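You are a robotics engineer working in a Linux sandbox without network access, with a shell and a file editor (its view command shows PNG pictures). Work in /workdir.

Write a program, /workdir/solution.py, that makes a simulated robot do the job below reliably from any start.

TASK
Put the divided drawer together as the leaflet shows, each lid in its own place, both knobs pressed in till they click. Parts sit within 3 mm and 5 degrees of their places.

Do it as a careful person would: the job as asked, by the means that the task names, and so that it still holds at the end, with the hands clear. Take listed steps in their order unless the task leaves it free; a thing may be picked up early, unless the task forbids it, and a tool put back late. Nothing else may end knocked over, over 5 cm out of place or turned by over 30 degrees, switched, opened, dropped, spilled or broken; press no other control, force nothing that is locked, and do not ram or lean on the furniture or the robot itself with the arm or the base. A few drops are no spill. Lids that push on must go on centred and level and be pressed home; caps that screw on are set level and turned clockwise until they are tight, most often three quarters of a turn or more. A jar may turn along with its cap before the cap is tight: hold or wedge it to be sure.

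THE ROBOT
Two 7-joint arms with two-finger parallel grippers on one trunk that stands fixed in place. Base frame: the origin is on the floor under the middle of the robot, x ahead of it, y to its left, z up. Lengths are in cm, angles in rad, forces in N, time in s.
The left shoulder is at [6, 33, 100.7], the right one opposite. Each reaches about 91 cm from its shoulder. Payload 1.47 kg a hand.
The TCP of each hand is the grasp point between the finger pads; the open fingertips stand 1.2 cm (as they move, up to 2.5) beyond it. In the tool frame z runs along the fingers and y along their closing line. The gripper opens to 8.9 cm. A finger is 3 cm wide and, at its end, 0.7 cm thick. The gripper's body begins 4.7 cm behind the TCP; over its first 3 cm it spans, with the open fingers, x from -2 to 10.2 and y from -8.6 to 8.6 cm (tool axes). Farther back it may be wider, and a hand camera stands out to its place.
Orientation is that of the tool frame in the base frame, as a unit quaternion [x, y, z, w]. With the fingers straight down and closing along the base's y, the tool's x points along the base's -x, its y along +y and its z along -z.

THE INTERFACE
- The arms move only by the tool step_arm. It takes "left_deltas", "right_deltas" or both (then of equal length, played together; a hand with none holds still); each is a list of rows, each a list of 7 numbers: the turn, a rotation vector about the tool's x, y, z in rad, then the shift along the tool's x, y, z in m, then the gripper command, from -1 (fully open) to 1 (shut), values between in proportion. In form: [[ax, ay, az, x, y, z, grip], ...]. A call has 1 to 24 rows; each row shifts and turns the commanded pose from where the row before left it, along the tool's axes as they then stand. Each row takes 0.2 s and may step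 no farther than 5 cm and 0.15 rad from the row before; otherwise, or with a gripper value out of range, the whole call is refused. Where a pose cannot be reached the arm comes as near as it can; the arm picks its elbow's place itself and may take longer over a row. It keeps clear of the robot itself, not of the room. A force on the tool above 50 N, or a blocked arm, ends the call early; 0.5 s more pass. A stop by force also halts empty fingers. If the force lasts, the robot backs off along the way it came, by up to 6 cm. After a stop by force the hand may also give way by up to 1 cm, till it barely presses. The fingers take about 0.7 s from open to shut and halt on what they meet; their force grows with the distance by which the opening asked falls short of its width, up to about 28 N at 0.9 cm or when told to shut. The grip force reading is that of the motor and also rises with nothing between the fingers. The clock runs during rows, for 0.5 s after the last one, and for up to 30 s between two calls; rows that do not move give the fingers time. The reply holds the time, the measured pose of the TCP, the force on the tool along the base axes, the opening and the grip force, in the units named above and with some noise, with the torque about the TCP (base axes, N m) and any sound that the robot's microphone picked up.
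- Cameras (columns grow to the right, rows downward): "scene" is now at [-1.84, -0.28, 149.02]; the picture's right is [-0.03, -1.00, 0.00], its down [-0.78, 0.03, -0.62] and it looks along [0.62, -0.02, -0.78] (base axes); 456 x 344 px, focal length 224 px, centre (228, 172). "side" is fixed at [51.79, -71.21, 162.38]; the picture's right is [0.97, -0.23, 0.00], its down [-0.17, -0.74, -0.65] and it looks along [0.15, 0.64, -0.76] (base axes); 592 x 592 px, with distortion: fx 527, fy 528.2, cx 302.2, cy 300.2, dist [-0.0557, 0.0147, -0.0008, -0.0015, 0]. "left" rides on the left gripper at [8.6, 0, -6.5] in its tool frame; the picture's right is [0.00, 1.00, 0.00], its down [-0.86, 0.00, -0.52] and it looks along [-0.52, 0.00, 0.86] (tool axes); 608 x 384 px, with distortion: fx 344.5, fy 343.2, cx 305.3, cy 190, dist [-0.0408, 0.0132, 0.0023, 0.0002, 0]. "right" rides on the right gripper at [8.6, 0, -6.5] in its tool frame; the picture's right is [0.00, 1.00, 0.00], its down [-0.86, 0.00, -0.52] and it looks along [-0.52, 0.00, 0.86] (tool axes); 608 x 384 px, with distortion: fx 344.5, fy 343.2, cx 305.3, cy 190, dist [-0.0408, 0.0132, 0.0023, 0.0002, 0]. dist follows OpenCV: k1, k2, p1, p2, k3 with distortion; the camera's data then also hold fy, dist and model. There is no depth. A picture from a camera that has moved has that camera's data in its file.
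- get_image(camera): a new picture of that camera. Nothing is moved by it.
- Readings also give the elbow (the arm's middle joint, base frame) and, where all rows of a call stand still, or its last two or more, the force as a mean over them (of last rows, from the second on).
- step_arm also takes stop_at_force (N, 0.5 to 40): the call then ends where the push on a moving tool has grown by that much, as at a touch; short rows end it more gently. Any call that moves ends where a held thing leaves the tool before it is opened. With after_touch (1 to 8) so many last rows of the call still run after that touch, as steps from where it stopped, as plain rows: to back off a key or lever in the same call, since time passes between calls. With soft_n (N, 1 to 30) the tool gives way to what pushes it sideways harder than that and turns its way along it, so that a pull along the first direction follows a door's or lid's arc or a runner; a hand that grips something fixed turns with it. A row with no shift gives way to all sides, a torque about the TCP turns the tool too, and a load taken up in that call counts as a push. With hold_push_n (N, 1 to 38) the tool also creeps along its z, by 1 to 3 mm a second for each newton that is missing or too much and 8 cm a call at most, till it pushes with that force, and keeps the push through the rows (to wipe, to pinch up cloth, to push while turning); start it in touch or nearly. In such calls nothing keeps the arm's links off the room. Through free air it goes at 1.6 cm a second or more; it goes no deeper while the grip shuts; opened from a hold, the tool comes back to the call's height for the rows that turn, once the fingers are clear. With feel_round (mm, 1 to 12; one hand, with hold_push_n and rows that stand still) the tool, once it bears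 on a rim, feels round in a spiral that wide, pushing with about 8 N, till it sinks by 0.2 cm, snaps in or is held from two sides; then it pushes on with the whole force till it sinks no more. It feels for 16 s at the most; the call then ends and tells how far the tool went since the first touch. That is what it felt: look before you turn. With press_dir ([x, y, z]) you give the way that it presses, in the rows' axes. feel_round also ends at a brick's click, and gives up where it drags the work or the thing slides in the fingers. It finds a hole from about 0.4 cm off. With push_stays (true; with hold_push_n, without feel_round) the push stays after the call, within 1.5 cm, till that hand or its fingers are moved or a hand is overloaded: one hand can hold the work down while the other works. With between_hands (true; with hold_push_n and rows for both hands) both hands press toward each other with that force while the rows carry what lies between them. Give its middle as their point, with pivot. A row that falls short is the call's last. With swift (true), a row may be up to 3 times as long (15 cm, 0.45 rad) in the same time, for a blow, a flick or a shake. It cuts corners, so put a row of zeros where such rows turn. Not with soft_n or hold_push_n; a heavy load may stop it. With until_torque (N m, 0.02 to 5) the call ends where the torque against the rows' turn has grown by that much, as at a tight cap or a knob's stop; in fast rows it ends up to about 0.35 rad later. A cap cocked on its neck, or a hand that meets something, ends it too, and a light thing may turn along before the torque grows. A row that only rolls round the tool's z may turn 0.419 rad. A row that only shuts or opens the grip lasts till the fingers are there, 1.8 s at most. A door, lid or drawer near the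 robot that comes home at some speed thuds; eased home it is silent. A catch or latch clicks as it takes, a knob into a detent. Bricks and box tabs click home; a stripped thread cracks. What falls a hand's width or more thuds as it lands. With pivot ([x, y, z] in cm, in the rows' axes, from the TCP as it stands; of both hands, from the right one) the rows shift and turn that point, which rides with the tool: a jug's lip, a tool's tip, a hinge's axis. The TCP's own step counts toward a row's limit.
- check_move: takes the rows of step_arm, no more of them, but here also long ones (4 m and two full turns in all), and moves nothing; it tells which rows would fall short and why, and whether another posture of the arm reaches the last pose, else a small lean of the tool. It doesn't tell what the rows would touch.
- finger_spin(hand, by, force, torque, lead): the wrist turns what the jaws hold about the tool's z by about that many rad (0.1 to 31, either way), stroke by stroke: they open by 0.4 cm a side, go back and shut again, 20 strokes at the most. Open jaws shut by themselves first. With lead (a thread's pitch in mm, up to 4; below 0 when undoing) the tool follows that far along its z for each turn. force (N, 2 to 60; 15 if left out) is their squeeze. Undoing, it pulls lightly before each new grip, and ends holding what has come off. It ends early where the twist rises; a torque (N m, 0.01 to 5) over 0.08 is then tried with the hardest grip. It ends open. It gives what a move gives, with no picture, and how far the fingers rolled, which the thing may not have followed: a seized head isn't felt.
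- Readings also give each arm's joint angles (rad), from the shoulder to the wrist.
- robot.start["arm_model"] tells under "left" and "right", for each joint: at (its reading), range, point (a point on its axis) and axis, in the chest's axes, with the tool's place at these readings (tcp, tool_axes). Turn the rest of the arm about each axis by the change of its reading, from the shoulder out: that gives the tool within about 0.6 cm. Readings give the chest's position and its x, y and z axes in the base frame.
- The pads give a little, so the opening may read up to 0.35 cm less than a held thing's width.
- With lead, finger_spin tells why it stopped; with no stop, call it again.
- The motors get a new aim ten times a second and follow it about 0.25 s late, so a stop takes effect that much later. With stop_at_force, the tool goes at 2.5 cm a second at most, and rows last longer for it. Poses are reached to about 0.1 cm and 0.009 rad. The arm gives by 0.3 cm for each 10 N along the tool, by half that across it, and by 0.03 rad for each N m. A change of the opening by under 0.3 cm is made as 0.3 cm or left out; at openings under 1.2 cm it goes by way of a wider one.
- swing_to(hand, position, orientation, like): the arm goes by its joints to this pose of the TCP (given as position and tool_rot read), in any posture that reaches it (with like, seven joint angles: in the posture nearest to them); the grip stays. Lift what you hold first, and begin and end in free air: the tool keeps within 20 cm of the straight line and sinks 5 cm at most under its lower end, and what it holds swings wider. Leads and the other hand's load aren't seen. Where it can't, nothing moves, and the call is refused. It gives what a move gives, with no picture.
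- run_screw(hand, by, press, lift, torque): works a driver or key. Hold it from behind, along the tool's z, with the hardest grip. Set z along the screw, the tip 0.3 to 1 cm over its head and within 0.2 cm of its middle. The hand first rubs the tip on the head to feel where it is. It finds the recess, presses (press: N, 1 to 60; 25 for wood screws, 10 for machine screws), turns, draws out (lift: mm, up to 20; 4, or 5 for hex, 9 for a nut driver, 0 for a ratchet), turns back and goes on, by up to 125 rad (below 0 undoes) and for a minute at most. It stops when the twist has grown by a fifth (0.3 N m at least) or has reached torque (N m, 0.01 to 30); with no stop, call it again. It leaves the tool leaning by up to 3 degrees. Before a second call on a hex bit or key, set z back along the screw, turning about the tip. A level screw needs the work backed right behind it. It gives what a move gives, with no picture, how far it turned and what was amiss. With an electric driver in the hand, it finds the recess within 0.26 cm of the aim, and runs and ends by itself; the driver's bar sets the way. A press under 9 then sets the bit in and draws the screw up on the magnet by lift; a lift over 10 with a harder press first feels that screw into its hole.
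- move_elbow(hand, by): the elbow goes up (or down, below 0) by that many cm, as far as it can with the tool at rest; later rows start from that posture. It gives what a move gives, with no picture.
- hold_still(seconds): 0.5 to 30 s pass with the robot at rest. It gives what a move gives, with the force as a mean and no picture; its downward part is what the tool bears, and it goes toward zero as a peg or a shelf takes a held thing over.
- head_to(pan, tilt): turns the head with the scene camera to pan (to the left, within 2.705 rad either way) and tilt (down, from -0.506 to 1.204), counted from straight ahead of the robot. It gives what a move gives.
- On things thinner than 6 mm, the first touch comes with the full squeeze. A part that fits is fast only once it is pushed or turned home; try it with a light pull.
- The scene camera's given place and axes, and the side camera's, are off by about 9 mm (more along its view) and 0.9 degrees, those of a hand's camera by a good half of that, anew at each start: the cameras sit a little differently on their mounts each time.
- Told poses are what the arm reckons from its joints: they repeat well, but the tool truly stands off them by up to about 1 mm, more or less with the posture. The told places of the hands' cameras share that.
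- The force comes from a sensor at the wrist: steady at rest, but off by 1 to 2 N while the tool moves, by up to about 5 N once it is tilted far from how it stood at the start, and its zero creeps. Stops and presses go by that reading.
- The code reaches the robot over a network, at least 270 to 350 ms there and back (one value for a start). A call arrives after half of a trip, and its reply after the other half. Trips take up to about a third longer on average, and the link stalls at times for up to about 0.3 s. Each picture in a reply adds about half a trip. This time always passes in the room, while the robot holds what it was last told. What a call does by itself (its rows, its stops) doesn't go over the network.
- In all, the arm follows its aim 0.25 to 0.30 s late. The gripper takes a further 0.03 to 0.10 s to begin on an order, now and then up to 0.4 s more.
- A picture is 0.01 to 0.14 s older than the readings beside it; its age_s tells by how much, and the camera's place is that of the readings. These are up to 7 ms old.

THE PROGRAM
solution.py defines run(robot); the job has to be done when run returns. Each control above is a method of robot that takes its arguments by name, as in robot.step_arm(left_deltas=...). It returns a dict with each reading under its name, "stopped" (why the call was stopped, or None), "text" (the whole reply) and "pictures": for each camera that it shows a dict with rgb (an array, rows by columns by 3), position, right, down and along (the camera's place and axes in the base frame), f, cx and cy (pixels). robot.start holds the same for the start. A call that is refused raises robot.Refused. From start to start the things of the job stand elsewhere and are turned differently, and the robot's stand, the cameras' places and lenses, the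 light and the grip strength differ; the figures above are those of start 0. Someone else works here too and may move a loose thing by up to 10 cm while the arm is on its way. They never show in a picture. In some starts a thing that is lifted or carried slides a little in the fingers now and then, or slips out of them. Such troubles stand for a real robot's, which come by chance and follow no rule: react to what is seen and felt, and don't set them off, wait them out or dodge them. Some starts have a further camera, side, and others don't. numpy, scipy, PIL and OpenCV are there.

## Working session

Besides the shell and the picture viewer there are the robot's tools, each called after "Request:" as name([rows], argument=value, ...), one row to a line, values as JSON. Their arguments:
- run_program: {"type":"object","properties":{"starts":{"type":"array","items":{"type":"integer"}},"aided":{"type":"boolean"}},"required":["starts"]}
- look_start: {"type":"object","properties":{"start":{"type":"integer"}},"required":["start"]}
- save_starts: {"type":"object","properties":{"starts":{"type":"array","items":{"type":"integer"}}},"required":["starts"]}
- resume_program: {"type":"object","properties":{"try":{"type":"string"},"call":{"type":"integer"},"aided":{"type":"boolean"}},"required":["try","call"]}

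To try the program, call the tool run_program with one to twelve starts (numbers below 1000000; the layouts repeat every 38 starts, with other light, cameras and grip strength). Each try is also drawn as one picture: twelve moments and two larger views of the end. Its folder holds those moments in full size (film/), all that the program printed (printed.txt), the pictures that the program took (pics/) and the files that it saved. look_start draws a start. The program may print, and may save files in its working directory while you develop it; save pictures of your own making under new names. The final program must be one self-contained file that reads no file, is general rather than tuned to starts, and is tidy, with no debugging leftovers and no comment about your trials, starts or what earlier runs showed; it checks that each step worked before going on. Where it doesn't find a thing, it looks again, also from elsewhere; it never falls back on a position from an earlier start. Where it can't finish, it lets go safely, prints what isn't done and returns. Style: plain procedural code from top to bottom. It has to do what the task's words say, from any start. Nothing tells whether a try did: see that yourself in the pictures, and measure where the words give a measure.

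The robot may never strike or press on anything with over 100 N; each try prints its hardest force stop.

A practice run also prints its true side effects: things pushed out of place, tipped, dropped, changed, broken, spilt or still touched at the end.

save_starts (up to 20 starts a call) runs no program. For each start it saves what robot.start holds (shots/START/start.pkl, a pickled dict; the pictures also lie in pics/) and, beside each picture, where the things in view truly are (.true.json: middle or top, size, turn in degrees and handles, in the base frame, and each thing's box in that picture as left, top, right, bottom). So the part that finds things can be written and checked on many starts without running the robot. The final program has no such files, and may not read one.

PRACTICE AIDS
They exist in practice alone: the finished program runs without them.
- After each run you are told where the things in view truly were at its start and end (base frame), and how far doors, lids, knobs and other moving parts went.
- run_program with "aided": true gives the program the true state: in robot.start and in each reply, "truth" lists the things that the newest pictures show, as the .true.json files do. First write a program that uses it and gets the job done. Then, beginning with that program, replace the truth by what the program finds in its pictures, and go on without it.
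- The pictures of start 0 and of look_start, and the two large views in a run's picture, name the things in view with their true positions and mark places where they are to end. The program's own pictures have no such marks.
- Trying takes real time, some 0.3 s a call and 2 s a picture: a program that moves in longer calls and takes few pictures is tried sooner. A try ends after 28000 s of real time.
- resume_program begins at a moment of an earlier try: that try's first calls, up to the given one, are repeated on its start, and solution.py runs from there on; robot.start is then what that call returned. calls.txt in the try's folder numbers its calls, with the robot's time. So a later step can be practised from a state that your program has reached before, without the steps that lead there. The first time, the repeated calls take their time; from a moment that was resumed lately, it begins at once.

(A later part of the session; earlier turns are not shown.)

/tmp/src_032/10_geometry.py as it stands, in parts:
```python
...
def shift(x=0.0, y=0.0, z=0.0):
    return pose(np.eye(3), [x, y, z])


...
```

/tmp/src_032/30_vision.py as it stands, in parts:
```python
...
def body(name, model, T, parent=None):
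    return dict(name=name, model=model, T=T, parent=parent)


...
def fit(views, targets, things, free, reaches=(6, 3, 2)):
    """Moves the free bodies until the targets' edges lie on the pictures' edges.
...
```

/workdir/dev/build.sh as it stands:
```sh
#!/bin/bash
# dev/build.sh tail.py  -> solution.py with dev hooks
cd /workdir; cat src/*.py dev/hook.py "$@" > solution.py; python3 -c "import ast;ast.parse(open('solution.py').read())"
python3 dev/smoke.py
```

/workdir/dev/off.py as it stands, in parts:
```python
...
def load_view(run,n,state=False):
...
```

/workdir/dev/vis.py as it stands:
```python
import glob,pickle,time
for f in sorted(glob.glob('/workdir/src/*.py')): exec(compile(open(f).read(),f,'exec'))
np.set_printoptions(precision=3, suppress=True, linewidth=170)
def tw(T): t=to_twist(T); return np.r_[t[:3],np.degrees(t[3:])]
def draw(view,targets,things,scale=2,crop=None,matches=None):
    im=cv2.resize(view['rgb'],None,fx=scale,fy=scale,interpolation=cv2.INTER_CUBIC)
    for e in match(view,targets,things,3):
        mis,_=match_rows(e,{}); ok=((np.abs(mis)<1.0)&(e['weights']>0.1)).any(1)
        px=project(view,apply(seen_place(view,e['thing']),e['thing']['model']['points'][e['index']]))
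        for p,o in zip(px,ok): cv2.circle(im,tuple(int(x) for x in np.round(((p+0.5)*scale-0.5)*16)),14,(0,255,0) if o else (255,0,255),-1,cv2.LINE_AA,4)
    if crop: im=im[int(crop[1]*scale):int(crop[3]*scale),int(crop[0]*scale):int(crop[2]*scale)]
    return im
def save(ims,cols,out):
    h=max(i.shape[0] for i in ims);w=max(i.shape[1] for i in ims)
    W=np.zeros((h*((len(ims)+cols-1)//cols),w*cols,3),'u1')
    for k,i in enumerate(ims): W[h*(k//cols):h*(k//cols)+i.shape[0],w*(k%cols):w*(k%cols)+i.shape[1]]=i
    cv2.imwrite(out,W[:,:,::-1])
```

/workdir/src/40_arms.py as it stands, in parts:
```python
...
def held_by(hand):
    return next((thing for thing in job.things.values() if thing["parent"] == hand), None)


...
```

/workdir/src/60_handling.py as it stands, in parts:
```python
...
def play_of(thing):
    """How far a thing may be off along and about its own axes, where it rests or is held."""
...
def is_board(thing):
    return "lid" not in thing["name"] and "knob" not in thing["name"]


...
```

```bash
cd /workdir; cat src/70_assembly.py
```

```text
# ---------------------------------------------------------------- measuring the drawer
# A part that is in the drawer rides on the bottom, and has its "home" in the bottom's frame.

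SIDES, ENDS = ("left side", "right side"), ("front", "back")
CLEAR = WALL_TOP + 1.6
RIMS = dict(back=[WALL_TOP], front=[TAIL_TOP, FLOOR], long=[WALL_TOP],
            short=[WALL_TOP, FLOOR + DIVIDER_HEIGHT, FLOOR + DIVIDER_HEIGHT / 2])
TAIL_HEIGHTS = dict(back=[0.35, 0.12, -0.01, -0.14, -0.27, -0.4, -0.53], front=[0.24, 0.1, -0.03, -0.16, -0.29, -0.42])
TAIL_AIMS = dict(
    back=[(0.1, 0), (0.24, 0), (0, 0), (0.1, 0.15), (0.1, -0.15), (0.36, 0), (-0.12, 0), (0.24, 0.15), (0.24, -0.15)],
    front=[(0, -0.05), (-0.13, -0.05), (0.13, -0.05), (0, 0.1), (-0.13, 0.1), (0.13, 0.1), (-0.26, 0.1), (0.26, 0.1)])


def drawer_parts():
    return [job.things["bottom"]] + riders(job.things["bottom"])


def is_placed(thing):
    return thing["parent"] is not None and thing["parent"] is job.things.get("bottom") and not thing.get("astray")


def seat(home, host_names):
    """Where a part belongs, going by the parts that are to hold it."""
    hosts = [job.things[name] for name in host_names]
    if len(hosts) == 1:
        return place(hosts[0]) @ inverse(hosts[0]["home"]) @ home
    spots = [[apply(inverse(host["home"]), home[:3, 3])[0], 0, host["model"]["high"][2]] for host in hosts]
    meant = np.array([apply(host["home"], spot) for host, spot in zip(hosts, spots)])
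    found = np.array([apply(place(host), spot) for host, spot in zip(hosts, spots)])
    angles = [np.degrees(np.arctan2(*(pair[1] - pair[0])[1::-1])) for pair in (meant, found)]
    return shift(*found.mean(0)) @ turn(z=angles[1] - angles[0]) @ shift(*-meant.mean(0)) @ home


def drawer_play():
    bottom, *parts = drawer_parts()
    bottom["rest"] = level(bottom["T"], TABLE)
    return [(bottom, [0.5, 0.5, 0.15, 0.15, 0.15, 1.5])] + [(part, [0.12, 0.12, 0.02, 0.15, 0.05, 0.4]) for part in parts]


def drawer_support():
    parts = drawer_parts()
    return sum(part["support"] * part["seen"] for part in parts) / (sum(part["seen"] for part in parts) + 10)


def drawer_views(hand, away):
    """Looks at the drawer from one side after the other."""
    centre = apply(job.things["bottom"]["T"], [MIDDLE, 0, 4])
    for yaw, lean in ((0, -15), (50, 5), (-50, -20), (0, 15)):
        yield from look_at(hand, centre, away, bearing(hand, centre) / 2 + yaw, lean)


def find_drawer():
    """Finds the drawer anew by the tops of its boards, in case it has been shifted."""
    bottom, *parts = drawer_parts()
    last, boards = level(bottom["T"], TABLE), [part for part in parts if is_board(part)]
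    outlines = [face_outline(board["model"], board["T"], 8) for board in boards[:6]]
    outlines += [face_outline(bottom["model"])] * (len(boards) < 3)
    for view in drawer_views(nearer_hand(last[:3, 3]), 38):
        spots, yaws = around(last[:3, 3], 11, TABLE, 0.3), heading(last) + np.arange(-18, 19, 1.5)
        for _, bottom["T"] in search(view, outlines, spots, yaws, count=2):
            refine([view], drawer_parts(), drawer_play(), (6, 4, 3, 2))
            note("find drawer", _, tw(inverse(last) @ bottom["T"]), drawer_support())
            if drawer_support() > (0.55 if distance(bottom["T"], last) < 1 else 0.7):
                return
        bottom["T"] = last
    raise Setback("the drawer was not found")


def measure_drawer(views, thing, free):
    """Fits the drawer and the part that goes into it. A front that misses a tail may have shoved a side along."""
    targets = [part for part in drawer_parts() if part is not thing] + [thing]
    refine(views, targets, free, (9, 5, 3, 2))
    for side in [job.things[name] for name in SIDES if thing["name"] == "front"]:
        copies = [body(side["name"], side["model"], side["T"] @ shift(x), side["parent"]) for x in np.arange(-1.5, 1.6, 0.25)]
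        for copy in copies:
            fit(views, [copy], [copy] + others(side), [(copy, [0.2, 0.05, 0.02, 0.1, 0.05, 0.3])], (4, 2))
        best = max(copies, key=lambda copy: copy["detail"])
        if best["detail"] > side["detail"] + 0.12 and distance(best["T"], side["T"]) > 0.3:
            note("SHOVED", side["name"], tw(side["T"]), tw(best["T"]), side["detail"], best["detail"])
            side["T"] = side["rest"] = best["T"]
            refine(views, targets, free, (4, 3, 2))


def sighting_pose(hand, target, spot):
    """A pose over the drawer, turned like the target, from which the camera sees the spot past the held part."""
    aside = np.sign(target[:3, 1] @ (SHOULDERS[hand] - target[:3, 3]))
    T = lifted(hand, target, CLEAR)
    eye, ray = apply(T, CAMERA_MOUNT[:3, 3]), T[:3, :3] @ [-0.4, -0.3 * aside, 1]
    T = shift(*(spot - eye - ray * (spot - eye)[2] / ray[2])) @ T
    T[0, 3] = max(T[0, 3], min(target[0, 3], job.things["holder"]["T"][0, 3] - 2))
    return lifted(hand, T, CLEAR)


def sight(hand, goal, spots):
    """Measures the drawer and the held part together, with the tool turned as it will be at the goal.

    Most errors of the camera and the arm then cancel.
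    """
    thing, views = held_by(hand), []
    spots = sorted(apply(goal, spots), key=lambda spot: np.linalg.norm(spot - tool(hand)[:3, 3]))
    for _ in range(8):
        travel(hand, sighting_pose(hand, goal @ inverse(thing["T"]), spots[len(views)]), CLEAR, rest=3)
        views.append(look(hand))
        if follow_slide(views[-1], thing):
            views = []
        if len(views) == len(spots):
            break
    else:
        raise Setback(f"the {thing['name']} keeps sliding in the fingers")
    before = [part["T"] for part in drawer_parts() + [thing]]
    free = [(thing, play_of(thing)), (job.mounts[hand], [0.003] * 3 + [0.005, 0.005, 0.1])]
    measure_drawer(views, thing, drawer_play() + free)
    note("  sight", drawer_support(), tw(inverse(before[0]) @ drawer_parts()[0]["T"]), "held", tw(inverse(before[-1]) @ thing["T"]), thing["support"])
    if drawer_support() < (0.55 if len(drawer_parts()) > 1 else 0.38):
        raise Setback("the drawer is not where it was")


def is_home(thing, hosts):
    """Whether each end of the thing's top was seen at its place, going by the nearest part that holds it."""
    low, high = thing["model"]["low"], thing["model"]["high"]
    allowed = [0.9 if "knob" in thing["name"] else 0.3 if thing["name"] == "back" else 0.5, 0.45, 0.3]
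    offsets = []
    for end in np.array([[low[0], 0, high[2]], [high[0], 0, high[2]]]):
        host = min(hosts, key=lambda name: np.linalg.norm(job.things[name]["home"][:3, 3] - apply(thing["home"], end)))
        offsets.append(apply(inverse(seat(thing["home"], [host])) @ place(thing), end) - end)
    note("  inspect", thing["name"], np.round(offsets[0], 2), np.round(offsets[1], 2), thing["support"], thing["seen"], drawer_support(), tw(job.things["bottom"]["T"])[[0, 1, 5]])
    return thing["support"] > 0.55 and (np.abs(offsets) < allowed).all()


def inspect(hand, thing, hosts):
    """Checks on a part that was just put in; if it is not at home, it counts as astray."""
    views = []
    spread = [0.1, 0.1, 0.4, 0.3, 1, 0.5] if is_board(thing) else [0.3, 0.3, 0.02, 0.3, 0.3, 2]
    for view in itertools.islice(drawer_views(hand, 30), 3):
        views.append(view)
        thing["T"] = thing["rest"] = inverse(place(thing["parent"])) @ seat(thing["home"], hosts)
        measure_drawer(views, thing, [entry for entry in drawer_play() if entry[0] is not thing] + [(thing, spread)])
        if is_home(thing, hosts):
            thing["rest"] = thing["home"]
            return
    del thing["rest"]
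    thing["astray"], thing["missing"] = True, thing["support"] < 0.55
    raise Setback(f"the {thing['name']} does not sit in its place")


# ---------------------------------------------------------------- closing the joints

def load(hand):
    """The force and the torque (N cm) on the tool, along the base's axes."""
    return np.r_[force(hand), 100 * np.array(job.reading[hand + "_wrist_torque"])]


def hover(hand, goal):
    """Brings the held part to the goal in free air, and makes sure that it has not slid on the way."""
    thing = held_by(hand)
    if is_board(thing):
        travel(hand, lifted(hand, goal @ inverse(thing["T"]), CLEAR), CLEAR)
        follow_slide(look(hand), thing)
    for _ in range(3):
        travel(hand, goal @ inverse(thing["T"]), CLEAR, rest=3)
        if not follow_slide(look(hand), thing):
            return
    raise Setback(f"the {thing['name']} keeps sliding in the fingers")


def slide_on(hand, goal):
    """Stands a side on the table next to the bottom and slides its groove over the bottom's tongue."""
    thing = held_by(hand)
    inward = -np.sign(thing["home"][1, 3]) * goal[:3, 1] * [1, 1, 0]
    goal = goal @ shift(x=-0.12)
    hover(hand, shift(*(-0.9 * inward + [0, 0, 1.0])) @ goal)
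    target = goal @ inverse(thing["T"])
    if not touch(hand, [0, 0, -1.9], 7) or tool(hand)[2, 3] - target[2, 3] > 0.8:
        raise Setback(f"the {thing['name']} does not stand on the table")
    note("  on table", tw(inverse(target) @ tool(hand)), load(hand))
    nudge(hand, 1.2 * inward, 0.93 * inward, pace=0.12)
    note("  slid", tw(inverse(target) @ tool(hand)), load(hand))


def sweep(hand, goal, push, tries):
    """Rubs a board that rests on a rim to and fro, across and then along, so that it drops in.

    If it bears on one end only, that end is swung about the other one.
    """
    start, half, width = tool(hand), held_by(hand)["model"]["high"][0], 0.24 + 0.07 * tries
    bears = apply(inverse(goal), start[:3, 3])[0] - push[3:] @ goal[:3, 1] / max(push[2], 1.0)
    note("    bears", bears)
    if abs(bears) > 0.45 * half:
        pivot = goal @ shift(x=-np.sign(bears) * half)
        across = [pivot @ turn(z=np.degrees(side * width / (2 * half))) @ inverse(pivot) @ start for side in (1, -1)]
    else:
        across = [shift(*(side * width * goal[:3, 1])) @ start for side in (1, -1)]
    along = [shift(*(side * width * goal[:3, 0])) @ start for side in (1, -1)]
    if tries % 3 == 2:
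        way = [start, across[0], along[0], across[1], along[1], across[0], start]
    else:
        way = [start, across[0], start, across[1], start, along[0], start, along[1], start]
    play(hand, [between(a, b, share) for a, b in zip(way, way[1:]) for share in (0.5, 1)], rest=3)


def end_toward(thing, side):
    return np.sign(apply(inverse(thing["home"]), side["home"][:3, 3])[0])


def start_tail(hand, goal, side, free):
    """Starts the dovetail that joins the held board to one side.

    The loose side would follow any rubbing along the board, so a tail that catches is lifted and aimed anew.
    """
    thing = held_by(hand)
    name, end = thing["name"], end_toward(thing, side)
    shoulder = np.array([end * INNER_WIDTH / 2, 0, 0])
    mouth = apply(seat(thing["home"], [side["name"]]), shoulder + [0, 0, RIMS[name][0] - thing["home"][2, 3]])
    along, across = -end * goal[:3, 0], goal[:3, 1]

    def caught():
        push = load(hand) - free
        note("  tail", side["name"], apply(inverse(goal), apply(place(thing), shoulder)) - apply(inverse(goal), mouth), push)
        return -end * push[3:] @ across > 13

    for inward, aside in TAIL_AIMS[name]:
        for height in TAIL_HEIGHTS[name]:
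            aim = mouth + inward * along + aside * across + [0, 0, height]
            nudge(hand, aim - apply(place(thing), shoulder), rest=3)
            if height < 0.2 and caught():
                if name == "front":
                    break
                nudge(hand, 0.22 * across, -0.22 * across, [0, 0, 0], pace=0.11, rest=3)
                if caught():
                    break
        else:
            return
        nudge(hand, [0, 0, 0.3], rest=0)
    raise Setback(f"the {name} does not join the {side['name']}")


def start_tails(hand, goal):
    """Slants the back or the front, so that its dovetails enter one after the other. Returns the load in free air.

    The front then draws the sides along, till it stands square and just clear of the bottom's edge.
    """
    thing = held_by(hand)
    sides = sorted((job.things[name] for name in SIDES), key=lambda side: -abs(apply(side["T"], [thing["home"][0, 3], 0, 0])[1]))
    if thing["name"] == "back":
        hover(hand, goal @ shift(z=WALL_TOP - FLOOR + 1.3) @ turn(y=2.2 * end_toward(thing, sides[0])))
        free = load(hand)
    else:
        slanted = goal @ shift(0, -0.25, TAIL_TOP + 0.52) @ turn(y=1.2 * end_toward(thing, sides[0]))
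        hover(hand, shift(z=1.3) @ slanted)
        free = load(hand)
        go(hand, slanted @ inverse(thing["T"]), pace=0.2, rest=3, stop_at_force=6)
    for side in sides:
        start_tail(hand, goal, side, free)
    if thing["name"] == "front":
        square = level(seat(thing["home"], ["bottom"]), goal[2, 3])
        goal = square @ shift(y=min(-0.1, apply(inverse(square), goal[:3, 3])[1]))
        for part in riders(job.things["bottom"]):
            part["T"] = part["rest"] = part["home"]
    here = inverse(goal) @ place(thing)
    move(hand, goal @ shift(here[0, 3] / 2, 0, here[2, 3]) @ inverse(thing["T"]), pace=0.1, rest=3)
    return free


def slide_down(hand, goal):
    """Lowers a board into its grooves, in short steps where its foot passes a rim.

    A few newtons on one end would turn a long board in the fingers, so each step is felt at rest.
    """
    thing = held_by(hand)
    rises = [rim - thing["home"][2, 3] for rim in RIMS[thing["name"].split()[0]]]
    if thing["name"] in ENDS:
        free = start_tails(hand, goal)
    else:
        hover(hand, shift(z=rises[0] + 0.8) @ goal)
        free = load(hand)
    note("  over", tw(inverse(goal) @ place(thing)))
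    stuck_at, tries = np.inf, 0
    for _ in range(80):
        height, push = place(thing)[2, 3] - goal[2, 3], load(hand) - free
        if push[2] > 2 or np.linalg.norm(push[3:5]) > 14: note("  step", tw(inverse(goal) @ place(thing)), push)
        if push[2] < 3.5 and np.linalg.norm(push[3:5]) < 17:
            rise = max([rise for rise in rises if rise < height + 0.5] + [0])
            if height > rise + 1.1:
                if touch(hand, [0, 0, rise + 0.7 - height], 5, pace=0.25):
                    rises.append(place(thing)[2, 3] - goal[2, 3])
                play(hand, [], rest=2)
            else:
                nudge(hand, [0, 0, -0.17], rest=3)
            continue
        tries, stuck_at = tries + 1 if stuck_at - height < 0.3 else 0, height
        if height < 0.3 or height < 0.85 and tries == 2:
            return
        if tries == 6:
            break
        if tries == 0 and follow_slide(look(hand), thing):
            nudge(hand, [0, 0, 0.3], rest=3)
            continue
        if thing["name"] == "front" and abs(height - FLOOR) < 0.3:
            nudge(hand, [0, 0, 0.25], [0, 0, 0.25] - 0.18 * goal[:3, 1], rest=3)
        else:
            sweep(hand, goal, push, tries)
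    raise Setback(f"the {thing['name']} does not go down its grooves")


def set_lid(hand, goal):
    thing = held_by(hand)
    hover(hand, shift(z=1.6) @ goal)
    landed = touch(hand, [0, 0, -2.3], 5)
    follow_slide(look(hand), thing)
    note("  lid", tw(inverse(goal) @ place(thing)), load(hand))
    if not landed or place(thing)[2, 3] > goal[2, 3] + 0.35:
        raise Setback(f"the {thing['name']} does not go into its cell")


def push_drawer_back(behind):
    """Pushes the drawer by its front till that stands so far behind the knobs' holder, to make room for the knobs.

    That also brings the front up against the bottom.
    """
    bottom, front = job.things["bottom"], job.things["front"]
    goal = job.things["holder"]["T"][0, 3] + behind
    for _ in range(7):
        way = goal - place(front)[0, 3]
        if way < 1.5:
            return
        start = pinch(4.5, apply(place(front), [0, -FRONT_WALL / 2 - 2.8, 3.3]), heading(bottom["T"]), 12)
        hand = nearer_hand(start[:3, 3])
        set_opening(hand, 4.5)
        travel(hand, start, rest=0)
        nudge(hand, [way + 1.3, 0, 0], pace=0.4, stop_at_force=15)
        bottom["T"] = shift(x=tool(hand)[0, 3] - start[0, 3] - 1.3) @ bottom["T"]
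        nudge(hand, [-1.5, 0, 0], [-1.5, 0, 6], pace=0.8, rest=0)
        set_opening(hand, OPEN)
        find_drawer()
    raise Setback("the drawer does not slide back")


def set_knob(hand, goal):
    """Feels a knob's peg into its hole in short steps, since a few newtons push the drawer away.

    Where the peg catches, it is aimed anew the way that the hole's rim pushes it.
    """
    knob = held_by(hand)

    def feel(*aim):
        move(hand, goal @ shift(*aim) @ inverse(knob["T"]), pace=0.2, rest=3)
        return force(hand) @ goal[:3, :3]

    hover(hand, goal @ shift(-2.0))
    depth, end, aim = -1.5, -0.55, np.array([0, 0.07])
    free, blind = feel(depth, *aim), [(0, 0.15), (0, -0.3), (0.15, 0.15), (-0.3, 0), (0.15, 0.15)]
    while depth < end and blind:
        depth += 0.2
        push = feel(depth, *aim) - free
        note("  knob", depth, aim, tw(inverse(goal) @ place(knob))[:3], push)
        if -push[0] > 1.6:
            guide = np.linalg.norm(push[1:])
            aim = aim + (0.11 * push[1:] / guide if guide > 0.9 else blind[0])
            depth, end, blind = depth - 0.2, max(end, depth + 0.3), blind[1:]
            feel(depth - 0.05, *aim)
        else:
            aim = aim + 0.03 * push[1:]
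    grasped = depth >= end and (feel(depth, aim[0] - 0.23, aim[1]) - feel(depth, aim[0] + 0.23, aim[1]))[1]
    note("  wiggle", grasped)
    if grasped < 1.4:
        nudge(hand, -2.2 * goal[:3, 0], pace=0.3, rest=0)
        raise Setback(f"the {knob['name']} misses its hole")
    feel(depth + 0.75, *aim)
    note("  pushed", force(hand) @ goal[:3, :3] - free)
    job.things["bottom"]["T"] = shift(*((depth + 0.8) * goal[:3, 0])) @ job.things["bottom"]["T"]


def press_knob(knob):
    """Squeezes a knob till it clicks, with one finger on its head and the other inside the drawer.

    The fingers close a little behind its middle, so that they never draw the front off the bottom.
    """
    span = KNOB_COLLAR - KNOB_END + FRONT_WALL
    tips = apply(seat(knob["home"], ["front"]), [KNOB_END + span / 2 + 0.25, 0, -1.0])
    yaw = heading(job.things["bottom"]["T"])
    hand, target = max(((hand, pinch(span, tips, yaw + side)) for hand in free_hands() for side in (90, -90)),
                       key=lambda option: min(reach_left(*option), 8) + (option[0] == job.busy))
    set_opening(hand, span + 2.6)
    travel(hand, target)
    heard = []
    for width in (span + 0.8, span + 0.3, 0):
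        set_opening(hand, width)
        heard.append(job.reading.get("heard"))
        play(hand, [], rest=3)
        heard.append(job.reading.get("heard"))
        note("  squeeze", width, opening(hand), job.reading[hand + "_grasp_force"], force(hand), str(heard))
    set_opening(hand, span + 1.4)
    nudge(hand, [0, 0, 6], pace=1, rest=0)
    set_opening(hand, OPEN)
    if not any(sound in str(heard) for sound in ("snap", "click")):
        raise Setback(f"the {knob['name']} has not clicked")


# ---------------------------------------------------------------- putting the parts in

def steps():
    """The leaflet's steps 2 to 7: the parts, their homes in the drawer and the parts that hold them."""
    yield ["left side"], [shift(MIDDLE, (INNER_WIDTH + WALL) / 2)], ["bottom"]
    yield ["right side"], [shift(MIDDLE, -(INNER_WIDTH + WALL) / 2)], ["bottom"]
    yield ["back"], [shift(MIDDLE + (INNER_DEPTH + WALL) / 2, 0, FLOOR) @ turn(z=90)], SIDES
    yield ["front"], [shift(MIDDLE - (INNER_DEPTH + FRONT_WALL) / 2) @ turn(z=-90)], SIDES
    yield (["long divider 1", "long divider 2"],
           [shift(MIDDLE + x, 0, FLOOR) @ turn(z=yaw) for x in ROWS for yaw in (90, -90)], SIDES)
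    for k, y in enumerate(COLUMNS[::-1]):
        yield [f"short divider {k + 1}"], [shift(MIDDLE, y, FLOOR) @ turn(z=yaw) for yaw in (0, 180)], ENDS
    for name, y in (("maple lid", 0), ("walnut lid", PITCH), ("cherry lid", -PITCH)):
        yield [name], [shift(MIDDLE, y, FLOOR + DIVIDER_HEIGHT - LID_PLUG) @ turn(z=yaw) for yaw in range(0, 360, 90)], SIDES


def fetch(things, homes, hosts):
    """Takes the handiest of the parts, and gives it the handiest of the homes that are still free."""
    homes = [home for home in homes if all(distance(home, part["home"]) > 1 for part in drawer_parts() if is_placed(part))]
    goals = [seat(home, hosts) for home in homes]
    things = [thing for thing in things if thing.get("astray") or thing.get("missing") or thing["parent"] is None] or things
    for thing in things:
        thing["goals"] = goals
        find_part(thing)
    for _ in range(2):
        plans = [(plan, thing) for thing in things for plan in [plan_grasp(thing, goals, 7)] if plan]
        if plans:
            break
        if "knob" in things[0]["name"]:
            push_drawer_back(10)
            raise Setback(f"there is no room at the {things[0]['name']}")
        set_aside(things[0], goals)
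    if not plans:
        raise Setback(f"the {things[0]['name']} is out of reach")
    (_, hand, grasp, goal), thing = min(plans, key=lambda entry: entry[0][0])
    thing["home"] = next(home for home, other in zip(homes, goals) if other is goal)
    note("PUT", thing["name"], hand, _, tw(grasp), tw(thing["home"]))
    if job.busy == hand:
        park(hand)
    take(hand, thing, grasp)
    thing["ready"] = True
    return thing


def put_in(names, homes, hosts):
    """Puts one of the named parts in its place and returns it. It may be in a hand from an earlier try."""
    clear_hands(names)
    things = [job.things[name] for name in names if not is_placed(job.things[name])]
    thing = next((thing for thing in things if thing["parent"] in HANDS), None) or fetch(things, homes, hosts)
    hand, name, low, high = thing["parent"], thing["name"], thing["model"]["low"], thing["model"]["high"]
    if "side" in name:
        spots, close = [[0, 0, FLOOR]], slide_on
    elif "lid" in name:
        spots, close = [[0, 0, 0]], set_lid
    elif "knob" in name:
        spots, close = [[KNOB_TIP, 0, WALL_TOP - HOLE_HEIGHT]], set_knob
    else:
        spots, close = [[low[0], 0, high[2]], [high[0], 0, high[2]]], slide_down
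    sight(hand, seat(thing["home"], hosts), spots)
    thing["ready"] = "knob" in name
    close(hand, seat(thing["home"], hosts))
    let_go(hand, job.things["bottom"])
    inspect(hand, thing, hosts)
    return thing


def open_steps():
    return [step for step in steps() if not all(is_placed(job.things[name]) for name in step[0])]


def put_next():
    put_in(*open_steps()[0])
```

```bash
cd /workdir; cat > /tmp/o2.py <<'E'
exec(open('/workdir/dev/off.py').read())
import re
note=lambda *a:None
def fih(view, thing, T, reaches=(3, 2)):
    copy = body(thing["name"], thing["model"], T, thing["parent"])
    play = [0.03, 0.03, 0.06, 0.03, 0.15, 0.1] if is_board(thing) else play_of(thing)
    fit([view], [copy], [copy], [(copy, play)], reaches)
    return copy["detail"], copy["seen"], copy["support"], copy["T"]
for run,n in [('029_start331',452),('029_start331',454),('029_start310',392),('029_start310',394)]:
    v=load_view(run,n,True); th=held_by(v['hand']); down=-v['hands'][v['hand']][2,:3]
    print(run,n,th['name'])
    for x in np.arange(-0.6,3.3,0.24):
        q,s,su,T=fih(v,th,shift(*(x*down))@th['T'])
        print('  %.2f q %.2f seen %d sup %.2f sunk %.2f'%(x,q,s,su,(T-th['T'])[:3,3]@down))
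E
python3 /tmp/o2.py; grep -n -E "^\[(44[0-9]|45[0-9])\]" runs/029_start331/log.txt | head -20
```

```text
029_start331 452 short divider 3
  -0.60 q 0.74 seen 63 sup 0.83 sunk -0.16
  -0.36 q 0.97 seen 63 sup 0.94 sunk -0.06
  -0.12 q 0.98 seen 63 sup 0.95 sunk 0.03
  0.12 q 0.99 seen 63 sup 0.98 sunk 0.13
  0.36 q 0.99 seen 63 sup 0.97 sunk 0.23
  0.60 q 0.99 seen 63 sup 0.98 sunk 0.33
  0.84 q 0.57 seen 63 sup 0.84 sunk 0.47
  1.08 q 0.24 seen 63 sup 0.14 sunk 0.70
  1.32 q 0.40 seen 71 sup 0.42 sunk 1.32
  1.56 q 0.39 seen 87 sup 0.32 sunk 1.55
  1.80 q 0.39 seen 89 sup 0.31 sunk 1.79
  2.04 q 0.41 seen 91 sup 0.35 sunk 2.03
  2.28 q 0.41 seen 94 sup 0.37 sunk 2.31
  2.52 q 0.41 seen 96 sup 0.35 sunk 2.54
  2.76 q 0.42 seen 98 sup 0.37 sunk 2.77
  3.00 q 0.41 seen 100 sup 0.36 sunk 3.00
  3.24 q 0.42 seen 102 sup 0.36 sunk 3.23
029_start331 454 short divider 3
  -0.60 q 0.73 seen 63 sup 0.79 sunk -0.19
  -0.36 q 0.78 seen 63 sup 0.90 sunk -0.07
  -0.12 q 0.99 seen 63 sup 0.98 sunk 0.04
  0.12 q 0.99 seen 63 sup 0.98 sunk 0.13
  0.36 q 1.00 seen 63 sup 1.00 sunk 0.23
  0.60 q 1.00 seen 63 sup 1.00 sunk 0.34
  0.84 q 0.99 seen 63 sup 0.98 sunk 0.47
  1.08 q 0.25 seen 63 sup 0.16 sunk 0.70
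  1.32 q 0.40 seen 64 sup 0.47 sunk 1.32
  1.56 q 0.41 seen 88 sup 0.38 sunk 1.56
  1.80 q 0.41 seen 89 sup 0.37 sunk 1.79
  2.04 q 0.42 seen 91 sup 0.37 sunk 2.01
  2.28 q 0.42 seen 94 sup 0.37 sunk 2.28
  2.52 q 0.41 seen 96 sup 0.35 sunk 2.51
  2.76 q 0.41 seen 98 sup 0.36 sunk 2.75
  3.00 q 0.41 seen 100 sup 0.33 sunk 2.98
  3.24 q 0.39 seen 101 sup 0.29 sunk 3.22
029_start310 392 short divider 1
  -0.60 q 0.58 seen 116 sup 0.72 sunk -0.27
  -0.36 q 0.57 seen 115 sup 0.75 sunk -0.14
  -0.12 q 0.58 seen 103 sup 0.81 sunk -0.02
  0.12 q 0.62 seen 104 sup 0.84 sunk 0.09
  0.36 q 0.59 seen 105 sup 0.82 sunk 0.20
  0.60 q 0.62 seen 100 sup 0.83 sunk 0.32
  0.84 q 0.55 seen 105 sup 0.80 sunk 0.47
  1.08 q 0.48 seen 108 sup 0.58 sunk 1.01
  1.32 q 0.44 seen 108 sup 0.56 sunk 1.24
  1.56 q 0.48 seen 109 sup 0.55 sunk 1.48
  1.80 q 0.48 seen 110 sup 0.53 sunk 1.73
  2.04 q 0.47 seen 109 sup 0.48 sunk 1.97
  2.28 q 0.44 seen 111 sup 0.41 sunk 2.22
  2.52 q 0.46 seen 112 sup 0.31 sunk 2.51
  2.76 q 0.41 seen 112 sup 0.30 sunk 2.75
  3.00 q 0.43 seen 112 sup 0.32 sunk 2.99
  3.24 q 0.42 seen 115 sup 0.31 sunk 3.23
029_start310 394 short divider 1
  -0.60 q 0.53 seen 115 sup 0.63 sunk -0.33
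  -0.36 q 0.60 seen 103 sup 0.84 sunk -0.14
  -0.12 q 0.60 seen 103 sup 0.84 sunk -0.03
  0.12 q 0.58 seen 104 sup 0.82 sunk 0.09
  0.36 q 0.60 seen 105 sup 0.82 sunk 0.20
  0.60 q 0.60 seen 100 sup 0.83 sunk 0.32
  0.84 q 0.55 seen 105 sup 0.82 sunk 0.48
  1.08 q 0.43 seen 108 sup 0.53 sunk 1.00
  1.32 q 0.40 seen 108 sup 0.52 sunk 1.24
  1.56 q 0.45 seen 109 sup 0.52 sunk 1.50
  1.80 q 0.50 seen 110 sup 0.54 sunk 1.73
  2.04 q 0.47 seen 112 sup 0.46 sunk 1.98
  2.28 q 0.12 seen 112 sup 0.24 sunk 2.29
  2.52 q 0.11 seen 111 sup 0.23 sunk 2.53
  2.76 q 0.12 seen 113 sup 0.24 sunk 2.77
  3.00 q 0.11 seen 113 sup 0.23 sunk 3.01
  3.24 q 0.12 seen 119 sup 0.24 sunk 3.24
176:[443] take short divider 3 right [ 0.026  0.031  0.094 -0.011  0.074 -0.114] 0.993 0.933 147
177:[448] gripped 0.61 27.3 [ 0.64 -0.58  0.64]
178:[449]   first 0.667 [ 0.019  0.    -0.052 -0.     0.222 -0.001]
179:[452]   in hand 0.59 0.59 0.035
180:[454]   in hand 0.59 0.6 0.095
181:[454]   sight 0.874 [ 0.005 -0.031  0.082  0.097  0.229 -0.531] held [-0.116 -0.001 -0.013 -0.     0.021 -0.001] 0.905
182:[456]   in hand 0.8 0.8 0.049
183:[456]   over [-0.021  0.084  6.805  0.222 -0.204  0.228]
```

```bash
cd /workdir; dev/build.sh dev/r0.py; rm -rf /tmp/src_037; cp -r src /tmp/src_037; cat src/90_run.py; cat dev/r0.py dev/hook.py
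```

```text
UNDEFINED k in top
smoke ok
# ---------------------------------------------------------------- the job

def begin(robot):
    job.__dict__.clear()
    job.robot, job.reading, job.busy = robot, robot.start, None
    job.grips = {hand: -1.0 for hand in HANDS}
    job.mounts = {hand: dict(body("mount", None, np.eye(4)), rest=np.eye(4)) for hand in HANDS}
    job.offsets = {hand: [] for hand in HANDS}
    job.models, job.grippers, job.things = make_models(), {}, {}


def back_off():
    """Lifts the hands slowly out of what they were doing, sees if they still hold their parts, and parks them."""
    for hand in sorted(HANDS, key=lambda hand: hand != job.busy):
        if hand != job.busy and distance(tool(hand), parking(hand)) < 3:
            continue
        thing, start = held_by(hand), tool(hand)
        nudge(hand, [0, 0, max(0, TABLE + 12 - lowest(hand, start))], pace=0.5, rest=3, stop_at_force=20)
        if thing and opening(hand) < 0.3:
            thing["T"], thing["parent"], thing["missing"] = start @ thing["T"], None, True
        park(hand)
        if not held_by(hand):
            set_opening(hand, OPEN)


def recover():
    """Takes up what has fallen and finds the drawer anew. Its sides are checked too, until the back holds them."""
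    back_off()
    for thing in job.things.values():
        if thing["parent"] is None:
            find_part(thing)
    if "home" not in job.things.get("bottom", {}):
        return
    if len(drawer_parts()) == 1:
        return lay_bottom()
    find_drawer()
    for name in SIDES:
        if is_placed(job.things[name]) and not is_placed(job.things["back"]):
            inspect(nearer_hand(place(job.things[name])[:3, 3]), job.things[name], ["bottom"])


def insist(step, *arguments):
    """Does a step; after a setback, backs off, finds the drawer anew and tries again."""
    for attempt in range(8):
        try:
            if attempt:
                recover()
            return step(*arguments)
        except Setback as setback:
            note("SETBACK", setback)
            trouble = setback
    raise trouble


def give_up(trouble):
    left = [name for name, thing in job.things.items() if name not in ("bottom", "holder", "leaflet") and "rack" not in name
            and (not is_placed(thing) or "knob" in name and not thing.get("clicked"))]
    print(f"Not finished: {trouble}. Not in place: {', '.join(left) or 'all parts'}.")
    try:
        back_off()
        clear_hands()
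        back_off()
    except (Setback, job.robot.Refused) as setback:
        print(f"The hands could not be cleared: {setback}.")


def build():
    for hand in HANDS:
        insist(unwind, hand)
    for hand in HANDS:
        insist(find_rack, hand)
    insist(find_leaflet)
    for hand in HANDS:
        insist(calibrate, hand)
    insist(measure_leaflet)
    insist(find_loose_parts)
    checkpoint("survey")
    insist(lay_bottom)
    checkpoint("bottom")
    finish()


def finish():
    for _ in range(20):
        if open_steps():
            insist(put_next)
            checkpoint(f"s{len(drawer_parts()) - 2}")
    if open_steps():
        raise Setback("the sides do not stay on the bottom")
    insist(push_drawer_back, 6)
    face = MIDDLE - INNER_DEPTH / 2 - FRONT_WALL
    for _ in KNOBS:
        knob = insist(put_in, KNOBS, [shift(face - KNOB_COLLAR, y, HOLE_HEIGHT) for y in (PITCH, -PITCH)], ["front"])
        insist(press_knob, knob)
        knob["clicked"] = True
        checkpoint(f"s{len(drawer_parts()) - 2}")
    insist(back_off)


def run(robot):
    begin(robot)
    try:
        build()
        print("The drawer is put together.")
    except (Setback, robot.Refused) as trouble:
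        give_up(trouble)

# ---- development hooks (not part of the final program)
import pickle, time, os
np.set_printoptions(precision=3, suppress=True, linewidth=200)
def tw(T):
    t = to_twist(T); return np.r_[t[:3], np.degrees(t[3:])]
DEV = dict(calls=0, t0=time.process_time())
def note(*a):
    print(f"[{DEV['calls']}]", *[round(float(x), 3) if isinstance(x, (float, np.floating)) else np.array(x) if isinstance(x, list) else x for x in a], file=DEV.get('out') or open('log.txt', 'a'))
class Counting:
    def __init__(s, r): s._r = r; s.start = r.start; s.Refused = r.Refused
    def __getattr__(s, n):
        f = getattr(s._r, n)
        def g(**k):
            DEV['calls'] += 1
            r = f(**k)
            if r.get('stopped'): note('STOP', n, r['stopped'][:150])
            t = r.get('text', '')
            for h in HANDS:
                if (h + '_deltas' in k or k.get('hand') == h) and h + '_elbow' in r:
                    print(DEV['calls'], n, h, np.round(r[h + '_position']), np.round(r[h + '_joint angles'], 2), np.round(r[h + '_elbow']), file=open('joints.txt', 'a'))
            for l in t.split('\n'):
                if 'out of reach' in l or 'sound' in l.lower() or 'click' in l.lower() or 'thud' in l.lower() or 'heard' in l.lower(): note('SOUND', l[:200])
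            return r
        return g
def things_state():
    return {n: (t['T'].copy(), t['parent']['name'] if isinstance(t['parent'], dict) else t['parent']) for n, t in job.things.items()}
_look = look
def dump_view(v):
    pickle.dump(dict(hand=v['hand'], told=v['told'], hands=v['hands'], mount=v['mount']['T'], error=v['error']['T'], opening=v['opening'], things=things_state()), open(f"view{v['n']:03d}.pkl", 'wb'))
def look(hand):
    v = _look(hand); v['n'] = DEV['calls']; v['opening'] = opening(hand)
    dump_view(v)
    return v
_refine = refine
def refine(views, *a, **k):
    r = _refine(views, *a, **k)
    for v in views:
        if 'n' in v: dump_view(v)
    return r
def checkpoint(name):
    d = {k: v for k, v in job.__dict__.items() if k not in ('robot', 'reading', 'models', 'grippers')}
    pickle.dump((DEV['calls'], d), open(f'ck_{name}.pkl', 'wb')); note('CHECKPOINT', name, 'cpu', time.process_time() - DEV['t0'], 'robot time', job.reading['time_s'])
def restore(robot, path):
    begin(robot)
    n, d = pickle.load(open(path, 'rb')); job.__dict__.update(d); DEV['calls'] = n
    for t in job.things.values():
        if 'rack' not in t['name']: t['model'] = model_for(t['name'])
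def show(*names):
    for n, t in job.things.items():
        if not names or n in names: note('   ', n, tw(place(t)), round(t.get('support', -1), 2))

_begin = begin
def begin(robot):
    _begin(robot if isinstance(robot, Counting) or not hasattr(robot, 'step_arm') else Counting(robot))
```

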